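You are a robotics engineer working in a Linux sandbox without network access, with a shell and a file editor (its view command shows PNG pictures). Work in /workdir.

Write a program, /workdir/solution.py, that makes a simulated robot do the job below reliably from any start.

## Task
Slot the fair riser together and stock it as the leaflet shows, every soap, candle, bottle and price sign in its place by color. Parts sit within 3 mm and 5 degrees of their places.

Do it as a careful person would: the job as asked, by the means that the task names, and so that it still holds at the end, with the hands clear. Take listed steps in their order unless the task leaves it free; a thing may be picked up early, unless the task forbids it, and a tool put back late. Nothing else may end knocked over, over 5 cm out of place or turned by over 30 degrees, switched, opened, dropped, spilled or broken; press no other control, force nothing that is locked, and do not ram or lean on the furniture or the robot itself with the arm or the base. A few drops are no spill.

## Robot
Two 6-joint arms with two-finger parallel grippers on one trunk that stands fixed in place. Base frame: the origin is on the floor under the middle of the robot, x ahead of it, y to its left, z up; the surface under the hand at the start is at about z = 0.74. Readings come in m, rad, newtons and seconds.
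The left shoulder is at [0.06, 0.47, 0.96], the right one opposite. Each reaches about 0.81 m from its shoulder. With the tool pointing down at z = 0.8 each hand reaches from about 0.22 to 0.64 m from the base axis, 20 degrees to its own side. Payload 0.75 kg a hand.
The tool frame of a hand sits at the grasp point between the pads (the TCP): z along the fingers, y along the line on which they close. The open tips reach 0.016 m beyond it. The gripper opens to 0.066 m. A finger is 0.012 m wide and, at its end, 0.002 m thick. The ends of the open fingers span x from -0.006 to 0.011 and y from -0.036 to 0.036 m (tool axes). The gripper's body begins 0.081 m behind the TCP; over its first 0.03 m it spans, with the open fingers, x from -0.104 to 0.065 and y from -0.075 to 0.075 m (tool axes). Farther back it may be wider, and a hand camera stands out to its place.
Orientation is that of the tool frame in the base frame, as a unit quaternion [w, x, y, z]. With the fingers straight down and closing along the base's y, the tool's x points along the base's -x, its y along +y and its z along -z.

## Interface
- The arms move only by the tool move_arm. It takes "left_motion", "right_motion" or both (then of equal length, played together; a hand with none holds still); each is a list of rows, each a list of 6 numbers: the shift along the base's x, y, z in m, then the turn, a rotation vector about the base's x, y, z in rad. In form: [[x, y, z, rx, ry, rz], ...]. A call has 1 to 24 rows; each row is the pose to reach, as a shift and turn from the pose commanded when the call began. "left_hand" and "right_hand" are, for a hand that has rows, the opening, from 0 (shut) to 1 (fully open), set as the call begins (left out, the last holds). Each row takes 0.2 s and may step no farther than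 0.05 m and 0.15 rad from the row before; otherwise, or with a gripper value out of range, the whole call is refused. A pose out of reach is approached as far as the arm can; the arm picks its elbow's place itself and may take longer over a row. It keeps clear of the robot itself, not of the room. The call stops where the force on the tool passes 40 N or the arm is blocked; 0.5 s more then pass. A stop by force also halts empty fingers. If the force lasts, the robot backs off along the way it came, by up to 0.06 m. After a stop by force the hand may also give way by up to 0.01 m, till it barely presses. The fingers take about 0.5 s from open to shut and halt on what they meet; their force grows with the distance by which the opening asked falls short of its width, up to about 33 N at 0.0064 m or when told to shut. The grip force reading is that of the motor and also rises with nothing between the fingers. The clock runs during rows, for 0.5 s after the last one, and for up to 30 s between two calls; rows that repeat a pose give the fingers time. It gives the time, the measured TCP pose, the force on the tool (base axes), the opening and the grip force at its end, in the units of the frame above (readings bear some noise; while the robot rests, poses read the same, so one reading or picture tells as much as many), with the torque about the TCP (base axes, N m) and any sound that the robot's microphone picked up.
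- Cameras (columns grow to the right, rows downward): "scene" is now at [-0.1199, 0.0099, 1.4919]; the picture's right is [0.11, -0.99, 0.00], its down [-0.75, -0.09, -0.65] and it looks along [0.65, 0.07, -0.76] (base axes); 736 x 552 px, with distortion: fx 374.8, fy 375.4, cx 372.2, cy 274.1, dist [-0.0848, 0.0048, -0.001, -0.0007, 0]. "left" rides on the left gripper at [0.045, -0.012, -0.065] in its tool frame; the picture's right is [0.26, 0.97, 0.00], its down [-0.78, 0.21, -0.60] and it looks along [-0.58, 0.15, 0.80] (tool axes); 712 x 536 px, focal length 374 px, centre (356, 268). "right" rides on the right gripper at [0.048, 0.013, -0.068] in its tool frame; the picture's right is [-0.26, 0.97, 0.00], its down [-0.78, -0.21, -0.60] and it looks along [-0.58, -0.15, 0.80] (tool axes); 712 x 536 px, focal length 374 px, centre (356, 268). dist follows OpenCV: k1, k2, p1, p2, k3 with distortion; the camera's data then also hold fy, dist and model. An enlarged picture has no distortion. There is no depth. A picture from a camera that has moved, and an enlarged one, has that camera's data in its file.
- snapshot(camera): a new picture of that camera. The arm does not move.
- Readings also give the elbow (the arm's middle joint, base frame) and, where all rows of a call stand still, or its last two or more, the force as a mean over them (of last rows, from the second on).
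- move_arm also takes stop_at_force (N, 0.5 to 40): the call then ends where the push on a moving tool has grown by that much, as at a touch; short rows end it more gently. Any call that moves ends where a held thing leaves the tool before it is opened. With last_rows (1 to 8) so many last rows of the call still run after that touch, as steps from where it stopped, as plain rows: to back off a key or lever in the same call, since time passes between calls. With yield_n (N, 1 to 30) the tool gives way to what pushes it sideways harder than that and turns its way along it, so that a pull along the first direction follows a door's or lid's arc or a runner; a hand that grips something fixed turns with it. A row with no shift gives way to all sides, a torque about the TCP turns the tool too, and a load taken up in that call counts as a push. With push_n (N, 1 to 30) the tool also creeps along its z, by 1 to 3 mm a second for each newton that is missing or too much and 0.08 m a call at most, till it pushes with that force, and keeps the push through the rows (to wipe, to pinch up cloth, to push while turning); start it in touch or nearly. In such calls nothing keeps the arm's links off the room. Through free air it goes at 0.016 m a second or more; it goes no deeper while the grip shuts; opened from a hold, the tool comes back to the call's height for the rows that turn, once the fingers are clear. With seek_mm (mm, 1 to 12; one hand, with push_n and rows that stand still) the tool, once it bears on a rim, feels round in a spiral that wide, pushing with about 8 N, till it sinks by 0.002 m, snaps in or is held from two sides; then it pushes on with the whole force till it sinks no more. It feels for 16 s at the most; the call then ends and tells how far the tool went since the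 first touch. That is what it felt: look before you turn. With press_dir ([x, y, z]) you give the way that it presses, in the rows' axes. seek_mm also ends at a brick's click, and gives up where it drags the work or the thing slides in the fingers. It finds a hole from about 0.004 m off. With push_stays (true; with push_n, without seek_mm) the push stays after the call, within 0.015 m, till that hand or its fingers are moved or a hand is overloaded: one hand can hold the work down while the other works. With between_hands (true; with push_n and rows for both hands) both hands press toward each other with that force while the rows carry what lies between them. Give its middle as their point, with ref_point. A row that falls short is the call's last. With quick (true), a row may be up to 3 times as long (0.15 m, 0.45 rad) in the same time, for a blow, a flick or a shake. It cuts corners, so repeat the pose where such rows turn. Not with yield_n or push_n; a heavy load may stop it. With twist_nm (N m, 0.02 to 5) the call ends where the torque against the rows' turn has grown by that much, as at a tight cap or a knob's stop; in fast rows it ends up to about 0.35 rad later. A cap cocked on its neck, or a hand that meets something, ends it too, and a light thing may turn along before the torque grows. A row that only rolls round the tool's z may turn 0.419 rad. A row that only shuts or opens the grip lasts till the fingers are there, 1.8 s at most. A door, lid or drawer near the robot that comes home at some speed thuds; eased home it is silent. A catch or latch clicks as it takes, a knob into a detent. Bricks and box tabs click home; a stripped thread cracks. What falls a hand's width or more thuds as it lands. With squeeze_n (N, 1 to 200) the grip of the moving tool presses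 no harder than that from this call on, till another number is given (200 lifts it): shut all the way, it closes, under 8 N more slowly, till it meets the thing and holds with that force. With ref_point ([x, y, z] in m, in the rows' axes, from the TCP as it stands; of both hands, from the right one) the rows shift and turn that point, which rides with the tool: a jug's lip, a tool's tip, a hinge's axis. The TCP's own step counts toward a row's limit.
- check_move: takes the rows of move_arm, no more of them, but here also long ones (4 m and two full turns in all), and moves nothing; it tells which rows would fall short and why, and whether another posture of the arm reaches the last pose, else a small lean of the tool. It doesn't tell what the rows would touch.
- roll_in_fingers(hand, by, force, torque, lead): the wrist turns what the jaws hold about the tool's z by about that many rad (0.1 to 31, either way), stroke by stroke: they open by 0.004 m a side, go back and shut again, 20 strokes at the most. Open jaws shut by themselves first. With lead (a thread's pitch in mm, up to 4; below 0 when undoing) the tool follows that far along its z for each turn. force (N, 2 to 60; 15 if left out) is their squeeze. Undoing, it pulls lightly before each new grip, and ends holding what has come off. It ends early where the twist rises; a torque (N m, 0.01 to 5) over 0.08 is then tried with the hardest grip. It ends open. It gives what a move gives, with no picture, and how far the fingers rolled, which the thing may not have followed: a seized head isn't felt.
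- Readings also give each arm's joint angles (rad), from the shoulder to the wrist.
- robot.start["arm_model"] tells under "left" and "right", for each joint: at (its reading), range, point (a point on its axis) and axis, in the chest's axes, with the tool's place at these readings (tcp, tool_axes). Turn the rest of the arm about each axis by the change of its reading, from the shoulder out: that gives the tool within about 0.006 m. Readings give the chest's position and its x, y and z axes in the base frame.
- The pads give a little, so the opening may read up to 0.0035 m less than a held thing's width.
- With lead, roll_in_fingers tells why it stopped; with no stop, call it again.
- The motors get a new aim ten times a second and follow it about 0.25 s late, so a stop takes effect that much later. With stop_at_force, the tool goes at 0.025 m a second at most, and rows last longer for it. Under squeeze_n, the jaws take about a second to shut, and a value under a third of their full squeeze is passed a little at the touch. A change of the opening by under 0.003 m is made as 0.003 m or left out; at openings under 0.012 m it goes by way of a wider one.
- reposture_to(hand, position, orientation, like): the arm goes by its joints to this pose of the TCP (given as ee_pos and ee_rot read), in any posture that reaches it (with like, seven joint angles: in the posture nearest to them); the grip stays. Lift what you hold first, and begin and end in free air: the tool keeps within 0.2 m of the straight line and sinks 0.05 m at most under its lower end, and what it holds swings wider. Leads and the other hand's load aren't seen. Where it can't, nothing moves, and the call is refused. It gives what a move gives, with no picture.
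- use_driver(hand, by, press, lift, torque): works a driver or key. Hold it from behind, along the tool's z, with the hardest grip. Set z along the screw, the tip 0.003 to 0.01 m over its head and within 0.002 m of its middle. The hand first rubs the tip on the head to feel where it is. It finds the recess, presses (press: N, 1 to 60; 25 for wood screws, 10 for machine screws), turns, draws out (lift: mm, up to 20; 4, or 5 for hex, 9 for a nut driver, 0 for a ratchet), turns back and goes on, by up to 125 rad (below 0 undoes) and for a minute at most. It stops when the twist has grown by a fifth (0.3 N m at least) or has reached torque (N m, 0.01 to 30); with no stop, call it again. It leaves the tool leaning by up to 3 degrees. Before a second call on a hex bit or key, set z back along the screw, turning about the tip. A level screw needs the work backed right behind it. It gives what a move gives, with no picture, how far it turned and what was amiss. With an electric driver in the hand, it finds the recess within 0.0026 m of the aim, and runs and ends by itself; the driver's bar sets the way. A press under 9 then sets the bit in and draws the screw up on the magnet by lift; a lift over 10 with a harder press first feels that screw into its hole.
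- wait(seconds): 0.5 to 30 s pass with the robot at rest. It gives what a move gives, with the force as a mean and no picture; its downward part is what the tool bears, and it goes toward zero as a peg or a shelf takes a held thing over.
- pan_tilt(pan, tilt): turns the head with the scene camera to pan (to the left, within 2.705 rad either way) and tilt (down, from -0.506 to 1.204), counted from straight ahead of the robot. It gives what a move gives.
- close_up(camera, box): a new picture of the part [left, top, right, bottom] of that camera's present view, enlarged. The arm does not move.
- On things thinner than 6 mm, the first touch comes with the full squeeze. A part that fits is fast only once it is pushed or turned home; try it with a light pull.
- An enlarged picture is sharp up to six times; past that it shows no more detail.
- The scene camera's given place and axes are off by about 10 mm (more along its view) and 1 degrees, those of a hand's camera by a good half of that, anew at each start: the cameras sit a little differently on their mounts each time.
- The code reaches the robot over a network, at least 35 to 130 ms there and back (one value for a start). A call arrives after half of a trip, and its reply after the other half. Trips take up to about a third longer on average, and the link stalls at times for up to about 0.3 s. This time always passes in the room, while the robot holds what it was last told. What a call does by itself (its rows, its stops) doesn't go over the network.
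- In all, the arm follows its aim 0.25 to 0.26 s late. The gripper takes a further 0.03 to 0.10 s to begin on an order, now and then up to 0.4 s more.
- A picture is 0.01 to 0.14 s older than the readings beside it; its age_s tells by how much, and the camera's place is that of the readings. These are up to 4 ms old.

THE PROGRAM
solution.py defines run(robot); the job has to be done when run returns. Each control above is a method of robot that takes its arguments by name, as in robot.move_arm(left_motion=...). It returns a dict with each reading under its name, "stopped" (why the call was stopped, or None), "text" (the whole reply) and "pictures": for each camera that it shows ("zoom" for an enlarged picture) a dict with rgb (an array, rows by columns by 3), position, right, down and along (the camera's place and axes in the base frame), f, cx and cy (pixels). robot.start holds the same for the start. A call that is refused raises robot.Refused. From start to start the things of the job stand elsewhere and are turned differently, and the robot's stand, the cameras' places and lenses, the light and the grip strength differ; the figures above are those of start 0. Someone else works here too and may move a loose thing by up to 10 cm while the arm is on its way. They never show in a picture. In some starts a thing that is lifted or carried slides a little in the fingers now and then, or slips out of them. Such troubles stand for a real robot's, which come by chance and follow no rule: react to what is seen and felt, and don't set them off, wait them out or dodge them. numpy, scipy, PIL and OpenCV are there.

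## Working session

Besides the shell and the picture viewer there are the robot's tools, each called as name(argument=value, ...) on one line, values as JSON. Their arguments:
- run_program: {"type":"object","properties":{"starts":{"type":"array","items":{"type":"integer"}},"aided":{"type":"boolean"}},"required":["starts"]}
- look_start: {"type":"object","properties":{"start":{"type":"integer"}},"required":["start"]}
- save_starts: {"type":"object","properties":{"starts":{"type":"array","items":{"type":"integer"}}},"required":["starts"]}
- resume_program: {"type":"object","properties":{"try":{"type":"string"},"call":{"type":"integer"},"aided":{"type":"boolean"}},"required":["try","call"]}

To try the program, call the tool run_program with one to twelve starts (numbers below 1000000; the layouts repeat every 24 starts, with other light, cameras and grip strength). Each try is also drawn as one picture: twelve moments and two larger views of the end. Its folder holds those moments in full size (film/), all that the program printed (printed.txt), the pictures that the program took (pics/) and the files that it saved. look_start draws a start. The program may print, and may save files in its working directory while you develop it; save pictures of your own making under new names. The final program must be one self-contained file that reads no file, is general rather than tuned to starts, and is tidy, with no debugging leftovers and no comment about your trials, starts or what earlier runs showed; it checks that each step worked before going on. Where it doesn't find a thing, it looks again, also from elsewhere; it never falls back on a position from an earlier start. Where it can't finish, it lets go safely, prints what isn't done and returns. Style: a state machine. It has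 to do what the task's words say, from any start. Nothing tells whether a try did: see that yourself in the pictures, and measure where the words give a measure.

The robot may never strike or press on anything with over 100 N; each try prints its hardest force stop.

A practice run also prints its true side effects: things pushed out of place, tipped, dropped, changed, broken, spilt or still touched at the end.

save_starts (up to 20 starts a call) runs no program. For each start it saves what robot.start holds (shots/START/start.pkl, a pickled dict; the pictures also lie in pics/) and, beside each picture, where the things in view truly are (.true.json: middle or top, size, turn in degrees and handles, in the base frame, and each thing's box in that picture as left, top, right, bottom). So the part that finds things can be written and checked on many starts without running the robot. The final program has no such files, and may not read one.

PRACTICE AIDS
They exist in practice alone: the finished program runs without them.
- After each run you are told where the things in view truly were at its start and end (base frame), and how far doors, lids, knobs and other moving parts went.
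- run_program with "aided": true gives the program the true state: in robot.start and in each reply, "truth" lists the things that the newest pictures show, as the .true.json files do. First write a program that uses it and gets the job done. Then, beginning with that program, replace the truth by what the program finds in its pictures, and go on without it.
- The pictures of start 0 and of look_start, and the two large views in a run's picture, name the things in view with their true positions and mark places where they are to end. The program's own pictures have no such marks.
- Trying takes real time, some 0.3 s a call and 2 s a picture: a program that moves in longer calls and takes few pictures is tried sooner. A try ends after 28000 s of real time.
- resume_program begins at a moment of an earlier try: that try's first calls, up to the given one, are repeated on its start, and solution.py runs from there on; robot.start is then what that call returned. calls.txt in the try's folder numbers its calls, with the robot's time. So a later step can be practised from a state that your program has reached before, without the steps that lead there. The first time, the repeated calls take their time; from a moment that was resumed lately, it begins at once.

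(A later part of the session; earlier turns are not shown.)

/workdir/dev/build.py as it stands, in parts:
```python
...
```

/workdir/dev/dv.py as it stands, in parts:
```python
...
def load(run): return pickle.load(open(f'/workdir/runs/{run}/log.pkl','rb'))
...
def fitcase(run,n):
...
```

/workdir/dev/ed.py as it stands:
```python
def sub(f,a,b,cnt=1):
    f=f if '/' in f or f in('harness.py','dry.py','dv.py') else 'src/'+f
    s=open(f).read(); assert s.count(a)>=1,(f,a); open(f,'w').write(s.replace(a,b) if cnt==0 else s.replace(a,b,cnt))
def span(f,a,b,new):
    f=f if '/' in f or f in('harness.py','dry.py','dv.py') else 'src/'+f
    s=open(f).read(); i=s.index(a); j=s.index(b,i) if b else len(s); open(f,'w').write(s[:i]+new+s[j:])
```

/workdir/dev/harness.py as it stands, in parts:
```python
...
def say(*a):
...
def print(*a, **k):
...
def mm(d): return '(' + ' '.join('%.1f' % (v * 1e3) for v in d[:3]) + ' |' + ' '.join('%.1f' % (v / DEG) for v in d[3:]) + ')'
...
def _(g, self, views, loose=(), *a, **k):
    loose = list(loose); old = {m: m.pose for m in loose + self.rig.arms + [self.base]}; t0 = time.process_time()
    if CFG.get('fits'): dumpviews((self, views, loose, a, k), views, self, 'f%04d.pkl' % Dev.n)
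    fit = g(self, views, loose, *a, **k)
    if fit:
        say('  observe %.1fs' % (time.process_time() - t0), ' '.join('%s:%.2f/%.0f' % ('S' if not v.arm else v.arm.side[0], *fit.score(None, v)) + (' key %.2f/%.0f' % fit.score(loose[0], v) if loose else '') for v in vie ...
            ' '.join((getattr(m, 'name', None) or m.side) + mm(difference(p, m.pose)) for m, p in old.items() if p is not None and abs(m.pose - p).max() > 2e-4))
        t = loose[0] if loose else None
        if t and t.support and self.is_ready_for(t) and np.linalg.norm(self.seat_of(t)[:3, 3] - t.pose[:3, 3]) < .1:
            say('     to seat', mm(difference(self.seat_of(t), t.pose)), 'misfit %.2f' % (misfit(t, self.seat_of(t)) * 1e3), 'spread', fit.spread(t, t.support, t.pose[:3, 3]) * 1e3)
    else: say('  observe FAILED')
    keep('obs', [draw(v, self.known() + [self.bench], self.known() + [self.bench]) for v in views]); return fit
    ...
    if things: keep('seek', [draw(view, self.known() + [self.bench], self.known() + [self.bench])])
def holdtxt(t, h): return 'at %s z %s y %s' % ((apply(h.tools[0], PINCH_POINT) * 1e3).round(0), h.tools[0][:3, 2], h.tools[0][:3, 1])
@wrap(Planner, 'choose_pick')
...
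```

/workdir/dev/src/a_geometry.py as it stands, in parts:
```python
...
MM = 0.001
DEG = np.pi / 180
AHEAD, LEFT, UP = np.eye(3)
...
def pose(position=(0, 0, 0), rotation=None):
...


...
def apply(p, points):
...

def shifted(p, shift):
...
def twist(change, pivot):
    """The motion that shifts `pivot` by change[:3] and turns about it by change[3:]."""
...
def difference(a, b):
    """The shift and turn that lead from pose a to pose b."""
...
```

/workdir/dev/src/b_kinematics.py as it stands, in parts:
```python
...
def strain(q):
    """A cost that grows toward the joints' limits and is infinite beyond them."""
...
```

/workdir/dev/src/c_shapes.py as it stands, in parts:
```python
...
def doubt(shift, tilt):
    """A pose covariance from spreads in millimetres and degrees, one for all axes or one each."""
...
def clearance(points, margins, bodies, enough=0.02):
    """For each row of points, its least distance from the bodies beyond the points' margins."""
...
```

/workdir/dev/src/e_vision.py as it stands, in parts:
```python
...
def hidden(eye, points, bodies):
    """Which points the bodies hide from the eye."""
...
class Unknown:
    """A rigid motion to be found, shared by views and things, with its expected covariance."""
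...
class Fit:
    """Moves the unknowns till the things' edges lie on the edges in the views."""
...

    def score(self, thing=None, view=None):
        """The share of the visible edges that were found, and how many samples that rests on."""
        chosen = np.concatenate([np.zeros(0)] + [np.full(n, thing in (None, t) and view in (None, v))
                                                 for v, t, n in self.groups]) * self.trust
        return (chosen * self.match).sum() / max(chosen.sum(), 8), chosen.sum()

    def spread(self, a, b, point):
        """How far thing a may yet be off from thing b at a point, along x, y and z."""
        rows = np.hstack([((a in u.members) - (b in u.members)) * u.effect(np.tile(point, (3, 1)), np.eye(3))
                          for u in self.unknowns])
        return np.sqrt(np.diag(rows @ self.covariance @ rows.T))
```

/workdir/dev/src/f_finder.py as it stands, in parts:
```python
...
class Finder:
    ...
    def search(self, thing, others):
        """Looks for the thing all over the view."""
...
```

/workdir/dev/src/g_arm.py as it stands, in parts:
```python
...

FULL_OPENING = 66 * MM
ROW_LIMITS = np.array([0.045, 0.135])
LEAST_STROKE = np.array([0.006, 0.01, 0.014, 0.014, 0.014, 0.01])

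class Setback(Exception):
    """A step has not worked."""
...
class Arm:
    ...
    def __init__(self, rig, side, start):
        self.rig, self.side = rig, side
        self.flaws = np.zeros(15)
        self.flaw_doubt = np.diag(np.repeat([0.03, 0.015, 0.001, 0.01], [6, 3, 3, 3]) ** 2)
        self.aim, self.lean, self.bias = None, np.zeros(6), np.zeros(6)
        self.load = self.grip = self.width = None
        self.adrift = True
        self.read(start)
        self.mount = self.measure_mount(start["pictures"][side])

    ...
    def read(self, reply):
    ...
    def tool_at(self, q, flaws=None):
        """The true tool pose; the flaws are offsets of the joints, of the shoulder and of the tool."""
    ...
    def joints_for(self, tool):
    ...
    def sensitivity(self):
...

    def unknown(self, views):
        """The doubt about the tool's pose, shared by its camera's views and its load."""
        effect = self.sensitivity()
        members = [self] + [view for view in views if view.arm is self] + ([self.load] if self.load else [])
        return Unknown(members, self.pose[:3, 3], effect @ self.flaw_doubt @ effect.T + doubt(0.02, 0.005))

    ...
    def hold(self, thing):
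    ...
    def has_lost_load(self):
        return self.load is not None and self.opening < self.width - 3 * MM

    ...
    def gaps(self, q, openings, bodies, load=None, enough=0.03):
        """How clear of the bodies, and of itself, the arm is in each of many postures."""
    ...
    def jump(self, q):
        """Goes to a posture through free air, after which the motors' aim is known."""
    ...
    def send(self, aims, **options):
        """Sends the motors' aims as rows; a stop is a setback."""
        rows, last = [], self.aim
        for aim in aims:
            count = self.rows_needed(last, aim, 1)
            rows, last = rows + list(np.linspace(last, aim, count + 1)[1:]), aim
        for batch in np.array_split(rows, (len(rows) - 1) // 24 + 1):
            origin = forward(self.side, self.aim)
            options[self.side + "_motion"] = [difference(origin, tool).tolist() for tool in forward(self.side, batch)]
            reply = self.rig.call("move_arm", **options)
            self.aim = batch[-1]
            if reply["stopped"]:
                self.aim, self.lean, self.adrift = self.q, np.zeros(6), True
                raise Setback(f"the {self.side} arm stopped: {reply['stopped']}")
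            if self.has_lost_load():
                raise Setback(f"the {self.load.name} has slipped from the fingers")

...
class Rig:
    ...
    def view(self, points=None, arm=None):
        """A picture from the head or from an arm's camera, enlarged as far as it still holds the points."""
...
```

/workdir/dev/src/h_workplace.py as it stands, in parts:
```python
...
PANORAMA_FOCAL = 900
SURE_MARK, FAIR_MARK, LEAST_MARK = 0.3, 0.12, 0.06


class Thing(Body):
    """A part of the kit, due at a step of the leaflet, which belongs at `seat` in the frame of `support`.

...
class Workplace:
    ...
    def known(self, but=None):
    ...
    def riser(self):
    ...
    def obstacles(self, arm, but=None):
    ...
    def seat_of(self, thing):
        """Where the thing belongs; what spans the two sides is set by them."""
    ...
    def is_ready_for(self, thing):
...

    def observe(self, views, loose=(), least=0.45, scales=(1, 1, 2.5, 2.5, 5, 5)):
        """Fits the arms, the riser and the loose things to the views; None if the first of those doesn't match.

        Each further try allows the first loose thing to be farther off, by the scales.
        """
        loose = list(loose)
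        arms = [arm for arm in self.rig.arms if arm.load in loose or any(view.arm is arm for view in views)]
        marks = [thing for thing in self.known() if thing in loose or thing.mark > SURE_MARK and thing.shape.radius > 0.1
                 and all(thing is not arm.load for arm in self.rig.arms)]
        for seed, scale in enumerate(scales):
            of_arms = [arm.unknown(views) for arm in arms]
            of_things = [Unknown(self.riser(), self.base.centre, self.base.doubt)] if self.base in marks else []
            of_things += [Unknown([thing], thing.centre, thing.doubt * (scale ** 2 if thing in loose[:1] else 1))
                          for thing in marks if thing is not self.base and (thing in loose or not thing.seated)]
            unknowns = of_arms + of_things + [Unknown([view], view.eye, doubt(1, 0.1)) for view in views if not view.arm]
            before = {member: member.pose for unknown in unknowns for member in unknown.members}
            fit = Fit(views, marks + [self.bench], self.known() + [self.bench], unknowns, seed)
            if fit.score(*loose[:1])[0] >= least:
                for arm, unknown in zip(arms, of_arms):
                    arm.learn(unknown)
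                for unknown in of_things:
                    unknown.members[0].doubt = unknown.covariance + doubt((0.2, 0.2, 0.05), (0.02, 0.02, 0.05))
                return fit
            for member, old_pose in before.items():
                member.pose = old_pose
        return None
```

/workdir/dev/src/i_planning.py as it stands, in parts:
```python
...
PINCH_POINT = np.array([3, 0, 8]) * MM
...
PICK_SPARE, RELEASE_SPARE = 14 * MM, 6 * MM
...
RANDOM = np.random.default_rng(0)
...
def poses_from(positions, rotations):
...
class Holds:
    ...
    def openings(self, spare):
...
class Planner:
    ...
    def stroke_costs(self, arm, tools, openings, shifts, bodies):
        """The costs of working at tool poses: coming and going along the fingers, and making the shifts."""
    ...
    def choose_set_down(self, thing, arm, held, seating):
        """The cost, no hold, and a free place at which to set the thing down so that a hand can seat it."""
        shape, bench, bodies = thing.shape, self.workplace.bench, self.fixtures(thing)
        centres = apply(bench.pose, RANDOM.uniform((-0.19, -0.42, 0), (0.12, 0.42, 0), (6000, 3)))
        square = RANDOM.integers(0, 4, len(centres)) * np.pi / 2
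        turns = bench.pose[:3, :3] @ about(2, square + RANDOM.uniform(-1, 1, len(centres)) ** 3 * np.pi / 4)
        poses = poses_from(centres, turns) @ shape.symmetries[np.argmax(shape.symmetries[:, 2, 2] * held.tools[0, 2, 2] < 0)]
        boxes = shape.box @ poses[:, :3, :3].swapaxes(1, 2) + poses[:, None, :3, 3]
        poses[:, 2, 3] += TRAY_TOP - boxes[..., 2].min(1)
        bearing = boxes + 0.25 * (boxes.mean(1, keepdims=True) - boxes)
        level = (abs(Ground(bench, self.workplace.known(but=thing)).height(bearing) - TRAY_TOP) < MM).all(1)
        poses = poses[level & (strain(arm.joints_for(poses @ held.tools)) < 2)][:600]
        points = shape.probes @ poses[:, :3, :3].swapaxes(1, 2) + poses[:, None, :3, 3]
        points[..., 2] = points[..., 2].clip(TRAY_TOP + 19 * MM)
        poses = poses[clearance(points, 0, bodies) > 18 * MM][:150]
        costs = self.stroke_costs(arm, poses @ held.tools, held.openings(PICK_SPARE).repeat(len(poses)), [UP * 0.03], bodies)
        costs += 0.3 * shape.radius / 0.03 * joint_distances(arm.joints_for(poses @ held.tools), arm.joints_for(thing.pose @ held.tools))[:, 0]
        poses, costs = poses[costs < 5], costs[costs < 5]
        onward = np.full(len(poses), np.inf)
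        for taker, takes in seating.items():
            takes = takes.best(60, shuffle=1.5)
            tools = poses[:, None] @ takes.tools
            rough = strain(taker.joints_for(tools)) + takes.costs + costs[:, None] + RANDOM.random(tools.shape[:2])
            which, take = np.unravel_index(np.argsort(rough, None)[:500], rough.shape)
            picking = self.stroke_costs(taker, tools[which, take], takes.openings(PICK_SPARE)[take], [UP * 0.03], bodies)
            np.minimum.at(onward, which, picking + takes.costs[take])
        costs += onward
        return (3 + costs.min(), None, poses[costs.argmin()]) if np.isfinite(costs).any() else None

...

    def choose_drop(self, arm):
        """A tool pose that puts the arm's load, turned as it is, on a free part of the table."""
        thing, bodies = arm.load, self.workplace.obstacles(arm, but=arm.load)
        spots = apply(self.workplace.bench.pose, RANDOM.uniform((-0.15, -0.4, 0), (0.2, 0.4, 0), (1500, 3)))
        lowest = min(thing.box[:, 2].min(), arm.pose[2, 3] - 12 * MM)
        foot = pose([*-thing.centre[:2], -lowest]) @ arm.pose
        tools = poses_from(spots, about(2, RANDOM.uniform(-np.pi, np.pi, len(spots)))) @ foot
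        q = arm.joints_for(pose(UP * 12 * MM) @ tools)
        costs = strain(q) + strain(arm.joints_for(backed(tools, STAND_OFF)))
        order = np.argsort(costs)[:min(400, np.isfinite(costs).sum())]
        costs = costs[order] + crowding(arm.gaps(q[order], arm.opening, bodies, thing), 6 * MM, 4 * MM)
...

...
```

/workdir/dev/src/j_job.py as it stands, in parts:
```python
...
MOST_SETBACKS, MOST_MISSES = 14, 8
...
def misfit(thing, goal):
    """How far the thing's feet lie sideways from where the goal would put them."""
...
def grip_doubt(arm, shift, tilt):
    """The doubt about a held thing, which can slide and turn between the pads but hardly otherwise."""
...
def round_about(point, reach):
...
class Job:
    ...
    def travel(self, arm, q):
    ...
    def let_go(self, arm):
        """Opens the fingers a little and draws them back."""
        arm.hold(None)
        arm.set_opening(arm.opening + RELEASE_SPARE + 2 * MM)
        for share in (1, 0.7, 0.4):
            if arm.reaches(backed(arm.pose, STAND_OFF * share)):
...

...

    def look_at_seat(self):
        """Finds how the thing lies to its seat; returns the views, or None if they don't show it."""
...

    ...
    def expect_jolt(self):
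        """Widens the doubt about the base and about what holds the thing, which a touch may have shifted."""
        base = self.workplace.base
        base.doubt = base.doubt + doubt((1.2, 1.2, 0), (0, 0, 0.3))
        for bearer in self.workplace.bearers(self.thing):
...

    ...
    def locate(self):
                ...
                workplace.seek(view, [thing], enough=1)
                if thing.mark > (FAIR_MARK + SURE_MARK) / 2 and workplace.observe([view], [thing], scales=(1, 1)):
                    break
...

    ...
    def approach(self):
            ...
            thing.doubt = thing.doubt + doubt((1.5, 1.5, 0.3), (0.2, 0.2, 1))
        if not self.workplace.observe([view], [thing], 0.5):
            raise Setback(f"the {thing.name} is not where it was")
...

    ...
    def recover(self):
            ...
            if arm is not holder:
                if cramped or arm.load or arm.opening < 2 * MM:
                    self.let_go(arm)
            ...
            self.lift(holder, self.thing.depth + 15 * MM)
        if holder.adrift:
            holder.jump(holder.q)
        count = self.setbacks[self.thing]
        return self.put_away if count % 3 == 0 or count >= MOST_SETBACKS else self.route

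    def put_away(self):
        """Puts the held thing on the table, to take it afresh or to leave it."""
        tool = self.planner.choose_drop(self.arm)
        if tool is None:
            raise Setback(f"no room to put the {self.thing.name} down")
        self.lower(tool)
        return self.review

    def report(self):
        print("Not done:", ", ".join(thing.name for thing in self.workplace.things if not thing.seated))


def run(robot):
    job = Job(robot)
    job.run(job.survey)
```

View /workdir/v/a.png

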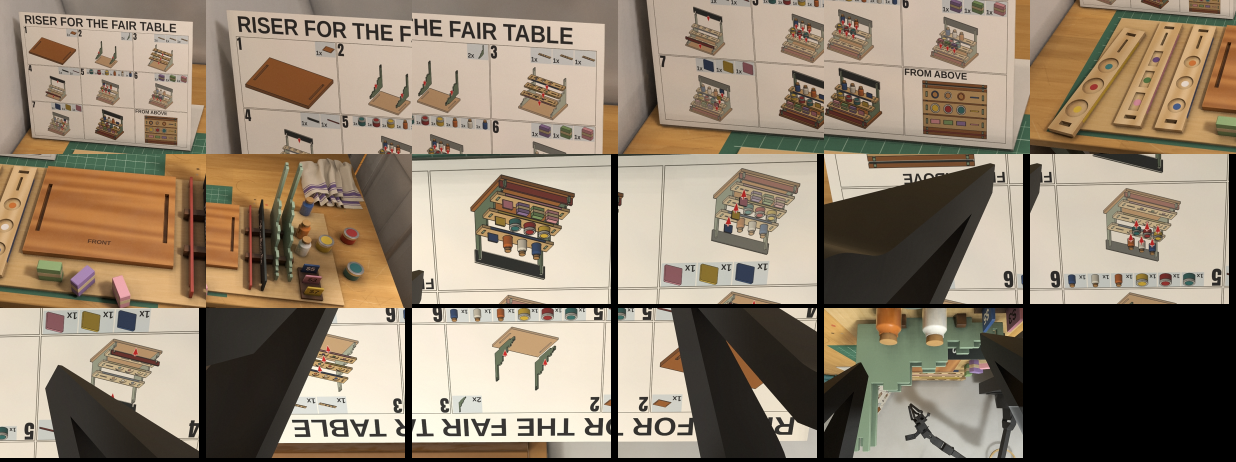

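```bash
cd /workdir/dev; cp -r src old/src_019; python - <<'E'
from ed import *
span('e_vision.py','    def score(self','    def spread','''    def score(self, things=None, view=None):
        """The share of the visible edges that were found, and how many samples that rests on."""
        chosen = np.concatenate([np.zeros(0)] + [np.full(n, (things is None or t in things) and view in (None, v))
                                                 for v, t, n in self.groups]) * self.trust
        return (chosen * self.match).sum() / max(chosen.sum(), 8), chosen.sum()

    def quality(self, keys):
        """The worst score of the key things or of the rest in any view; what hardly shows counts little."""
        rest = [thing for thing in self.things if thing not in keys]
        scores = [self.score(group, view) for group in (keys, rest) for view in self.views]
        return min([(share * count + 0.75 * 15) / (count + 15) for share, count in scores] + [self.score(keys or None)[0]])

''')
span('e_vision.py','\n    def spread',None,'')
sub('g_arm.py','''LEAST_STROKE =''','''FLAW_DOUBT = np.diag(np.repeat([0.03, 0.015, 0.001, 0.01], [6, 3, 3, 3]) ** 2)
LEAST_STROKE =''')
sub('g_arm.py','''        self.flaws = np.zeros(15)
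        self.flaw_doubt = np.diag(np.repeat([0.03, 0.015, 0.001, 0.01], [6, 3, 3, 3]) ** 2)
''','''        self.flaws, self.flaw_doubt = np.zeros(15), FLAW_DOUBT.copy()
''')
span('g_arm.py','    def unknown(self','    def hold','''    def unknown(self, views, mistrust):
        """The doubt about the tool's pose, shared by its camera's views and its load."""
        effect = self.sensitivity()
        members = [self] + [view for view in views if view.arm is self] + ([self.load] if self.load else [])
        flaw_doubt = self.flaw_doubt + mistrust * FLAW_DOUBT
        return Unknown(members, self.pose[:3, 3], effect @ flaw_doubt @ effect.T + doubt(0.02, 0.005))

    def learn(self, unknown, mistrust, sure):
        """Updates the flaws from a fit that has moved the tool's pose; only a sure fit lessens the doubt."""
        self.flaw_doubt = self.flaw_doubt + mistrust * FLAW_DOUBT
        gain = self.flaw_doubt @ self.sensitivity().T @ np.linalg.inv(unknown.prior)
        for _ in range(3):
            self.flaws = self.flaws + gain @ difference(self.tool_at(self.q), self.pose)
        self.flaw_doubt = self.flaw_doubt - sure * gain @ (unknown.prior - unknown.covariance) @ gain.T
        self.pose = self.tool_at(self.q)
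        self.hold(self.load)

''')
sub('g_arm.py','''        return self.load is not None and self.opening < self.width - 3 * MM''','''        return self.load is not None and self.opening < SHUT''')
sub('g_arm.py','FULL_OPENING = 66 * MM','FULL_OPENING, SHUT = 66 * MM, 2 * MM')
sub('g_arm.py','''            if self.has_lost_load():
                raise Setback(f"the {self.load.name} has slipped from the fingers")''','''            if self.load and abs(self.opening - self.width) > 2 * MM:
                raise Setback(f"the {self.load.name} has slipped: the fingers are {self.opening / MM:.0f} mm apart")''')
sub('h_workplace.py','SURE_MARK, FAIR_MARK, LEAST_MARK = 0.3, 0.12, 0.06','''SURE_MARK, FAIR_MARK, LEAST_MARK = 0.3, 0.12, 0.06
GOOD_FIT, FAIR_FIT = 0.64, 0.5
# Tries at a fit: a factor for how far off the thing may be, and a share of the first doubt about the arms.
NEAR_TRIES = ((1, 0), (1, 0), (1, 0.01), (1, 0.01), (1, 0.1), (1, 0.1), (1, 0.5), (1, 0.5))
WIDE_TRIES = NEAR_TRIES[:2] + ((2.5, 0), (2.5, 0), (5, 0), (5, 0)) + NEAR_TRIES[2:]''')
span('h_workplace.py','    def observe(self',None,'''    def observe(self, views, loose=(), tries=WIDE_TRIES, guesses=()):
        """Fits the arms, the riser and the loose things to the views; None if they don't match.

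        The first loose thing is the one that matters: it is tried farther and farther off, and at the guesses.
        """
        loose = list(loose)
        arms = [arm for arm in self.rig.arms if arm.load in loose or any(view.arm is arm for view in views)]
        marks = [thing for thing in self.known() if thing in loose or thing.mark > SURE_MARK and thing.shape.radius > 0.1
                 and all(thing is not arm.load for arm in self.rig.arms)]
        before, results = {member: member.pose for member in self.known() + self.rig.arms + views}, []
        for guess, (scale, mistrust) in [(None, each) for each in tries] + [(each, (3, 0)) for each in guesses]:
            if guess is not None:
                loose[0].pose = guess
            of_arms = [arm.unknown(views, mistrust) for arm in arms]
            of_things = [Unknown(self.riser(), self.base.centre, self.base.doubt)] if self.base in marks else []
            of_things += [Unknown([thing], thing.centre, thing.doubt * (scale ** 2 if thing in loose[:1] else 1))
                          for thing in marks if thing is not self.base and (thing in loose or not thing.seated)]
            unknowns = of_arms + of_things + [Unknown([view], view.eye, doubt(1, 0.1)) for view in views if not view.arm]
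            fit = Fit(views, marks + [self.bench], self.known() + [self.bench], unknowns, len(results))
            results.append((fit.quality(loose[:1]) - 0.003 * len(results), fit, of_arms, of_things, mistrust,
                            {member: member.pose for member in before}))
            put_back(before)
            if results[-1][0] > GOOD_FIT:
                break
        quality, fit, of_arms, of_things, mistrust, after = max(results, key=lambda result: result[0])
        if quality < FAIR_FIT:
            return None
        put_back(after)
        for arm, unknown in zip(arms, of_arms):
            arm.learn(unknown, mistrust, quality > (GOOD_FIT + FAIR_FIT) / 2)
        for unknown in of_things:
            unknown.members[0].doubt = unknown.covariance + doubt((0.2, 0.2, 0.05), (0.02, 0.02, 0.05))
        return fit


def put_back(poses):
    for member, old_pose in poses.items():
        member.pose = old_pose
''')
sub('j_job.py','workplace.observe([view], [thing], scales=(1, 1))','workplace.observe([view], [thing], NEAR_TRIES)')
sub('j_job.py','self.workplace.observe([view], [thing], 0.5)','self.workplace.observe([view], [thing])')
sub('j_job.py','''    def look_at_seat(self):''','''    def look_at_seat(self):''')
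span('j_job.py','''        if holder.adrift:
            holder.jump''','    def put_away','''        if holder.adrift:
            holder.jump(holder.q)
        return self.inspect

    def inspect(self):
        """Finds anew how the thing sits in the fingers, where it may have slid or swung."""
        arm, thing, count = self.arm, self.thing, self.setbacks[self.thing]
        if count >= MOST_SETBACKS or count % 4 == 0 and thing.shape.stands_alone:
            return self.put_away
        views = [self.rig.view(round_about(arm.pose[:3, 3], 0.05 + 1.5 * thing.shape.radius)), self.rig.view(arm=arm)]
        pinch = apply(arm.pose, PINCH_POINT)
        guesses = [twist(np.r_[-UP * drop * MM, arm.pose[:3, 1] * angle * DEG], pinch) @ thing.pose
                   for angle in (0, -15, 15, -30, 30, -45, 45, -65, 65, -90, 90) for drop in (0, 14)]
        thing.doubt = grip_doubt(arm, 2.5, 3)
        if not self.workplace.observe(views, [thing], guesses=guesses):
            self.travel(arm, self.planner.choose_display(arm))
            raise Setback(f"the {thing.name} is not seen in the hand")
        return self.route

''')
sub('j_job.py','''                arm.hold(None)
        holder =''','''                arm.hold(None)
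            arm.width = arm.opening
        holder =''')
sub('j_job.py','arm.opening < 2 * MM','arm.opening < SHUT')
sub('i_planning.py','''    def choose_drop(self''','''    def choose_display(self, arm):
        """A posture near the present one in which the head sees the load, well clear of everything."""
        thing, bodies = arm.load, self.workplace.obstacles(arm, but=arm.load)
        turns = Rotation.from_rotvec(RANDOM.normal(0, 0.3, (300, 3))).as_matrix() @ arm.pose[:3, :3]
        q = arm.joints_for(poses_from(arm.pose[:3, 3] + RANDOM.uniform((-0.1, -0.1, 0), 0.08, (300, 3)), turns))
        q = q[np.isfinite(strain(q))]
        costs = strain(q) - 100 * arm.gaps(q, arm.opening, bodies, thing, 0.05)
        unseen = [hidden(self.rig.head[:3, 3], apply(arm.tool_at(each) @ arm.grip, thing.shape.probes), arm.bodies(each)).mean()
                  for each in q]
        return q[np.argmin(costs + 4 * np.array(unseen))] if len(q) else arm.q

    def choose_drop(self''')
sub('i_planning.py','''        poses = poses[clearance(points, 0, bodies) > 18 * MM][:150]
        costs = self.stroke_costs(arm, poses @ held.tools, held.openings(PICK_SPARE).repeat(len(poses)), [UP * 0.03], bodies)
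''','''        room = clearance(points, 0, [body for body in bodies if body is not bench], 0.05)
        poses, room = (each[clearance(points, 0, bodies) > 18 * MM][:150] for each in (poses, room))
        costs = self.stroke_costs(arm, poses @ held.tools, held.openings(PICK_SPARE).repeat(len(poses)), [UP * 0.03], bodies)
        costs += (0.05 - room) / 0.03
''')
span('harness.py',"    if fit:\n","    else: say('  observe FAILED')",'''    if fit:
        say('  observe %.1fs q%.2f' % (time.process_time() - t0, fit.quality(loose[:1])), ' '.join('%s:%.2f/%.0f' % ('S' if not v.arm else v.arm.side[0], *fit.score(None, v)) + (' key %.2f/%.0f' % fit.score(loose[:1], v) if loose else '') for v in views),
            ' '.join((getattr(m, 'name', None) or m.side) + mm(difference(p, m.pose)) for m, p in old.items() if p is not None and (abs(m.pose - p).max() > 1.5e-3 or m in loose[:1])))
        t = loose[0] if loose else None
        if t and t.support and self.is_ready_for(t) and np.linalg.norm(self.seat_of(t)[:3, 3] - t.pose[:3, 3]) < .1:
            say('     to seat', mm(difference(self.seat_of(t), t.pose)), 'misfit %.2f' % (misfit(t, self.seat_of(t)) * 1e3))
''')
E
cat > t5.py <<'E'
from dv import *
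run=sys.argv[1]
for n in sys.argv[2:]:
    w,views,loose,a,k=fitcase(run,int(n)); old={m:m.pose for m in loose+w.rig.arms}; t0=time.process_time()
    fit=w.observe(views,loose)
    print(n,'%.1fs'%(time.process_time()-t0), fit and ('q%.2f'%fit.quality(loose[:1]),' '.join('%.2f/%.0f key %.2f/%.0f'%(*fit.score(None,v),*fit.score(loose[:1],v)) for v in views),' '.join((getattr(m,'name',None) or m.side)+mm(difference(p,m.pose)) for m,p in old.items() if abs(m.pose-p).max()>2e-4)))
E
python t5.py 019_start3 8 10 12 13 34 37 42 48 63 73 94; python t5.py 019_start0 8 13 356 407
```

```text
8 0.8s ('q0.75', '0.90/363 key 0.00/0', 'left(-15.9 14.4 -0.6 |1.9 0.2 1.1)')
10 0.6s ('q0.71', '0.71/538 key 0.00/0', 'left(10.2 -7.7 -9.6 |0.2 -2.0 -1.0)')
12 0.1s ('q0.75', '0.88/596 key 0.00/0', 'left(2.5 1.2 -0.5 |0.3 -0.4 -0.7)')
13 0.1s ('q0.75', '0.75/200 key 0.00/0', 'right(-5.6 4.0 -2.0 |-1.2 1.5 0.4)')
34 1.6s ('q0.69', '0.70/306 key 0.72/109', 'left side(1.8 1.1 1.9 |-0.1 -0.0 0.1) left(14.4 2.7 -13.6 |3.0 0.5 4.5) right(1.7 1.4 1.8 |-0.0 -0.1 0.1)')
37 1.4s None
42 1.5s None
48 1.6s None
63 1.7s None
73 1.9s ('q0.68', '0.71/339 key 0.73/44 0.72/263 key 0.67/169', 'right side(-13.9 6.1 -7.5 |2.2 0.6 -3.2) left(-6.5 3.0 -9.7 |2.4 3.2 -3.4)')
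94 2.0s None
8 0.1s ('q0.75', '0.92/304 key 0.00/0', 'left(7.1 -10.1 1.0 |-0.0 -0.8 -1.8)')
13 0.2s ('q0.75', '0.82/253 key 0.00/0', 'right(-3.8 -6.9 0.5 |1.9 -0.3 -0.7)')
356 1.4s ('q0.77', '0.84/758 key 0.87/92 0.83/193 key 0.79/34', 'rail(0.4 0.2 -2.1 |0.2 -0.2 -0.2) left side(0.1 0.3 -0.0 |-0.0 -0.0 -0.1) right side(-0.0 -0.0 0.0 |0.1 0.0 -0.0) right(0.1 0.1 -2.8 |-0.1 0.1 -0.1)')
407 1.3s None
```

```bash
cd /workdir/dev; python - <<'E'
from ed import *
sub('j_job.py','''        """Widens the doubt about the base and about what holds the thing, which a touch may have shifted."""
        base = self.workplace.base
''','''        """Widens the doubt about the arm, the base and what holds the thing, which a touch may have shifted."""
        base = self.workplace.base
        self.arm.flaw_doubt += 0.002 * FLAW_DOUBT
''')
E
cat > lg.py <<'E'
import sys,glob,re
# summary of a batch: python lg.py 020
for d in sorted(glob.glob('/workdir/runs/%s_start*'%sys.argv[1]),key=lambda d:int(d.split('start')[1])):
    L=open(d+'/log.txt').read().split('\n'); ins={}
    for l in L:
        m=re.search(r'\] INSERT (.*) (left|right)  cpu',l)
        if m: ins[m[1]]=ins.get(m[1],0)+1
    print('==',d.split('/')[-1],[l for l in L if l][-1][:12],'HO',sum('HAND_OVER' in l for l in L),'SD',sum('SET_DOWN' in l for l in L),'retries',{k:v for k,v in ins.items() if v>1})
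    if len(sys.argv)>2:
        for l in L:
            if 'MOVED' in l or 'GONE' in l or 'TEXT' in l: print('   ',l[:150])
E
python build.py "moves=1, fits=1, most=10"
```

```text
{'moves': 1, 'fits': 1, 'most': 10}
```

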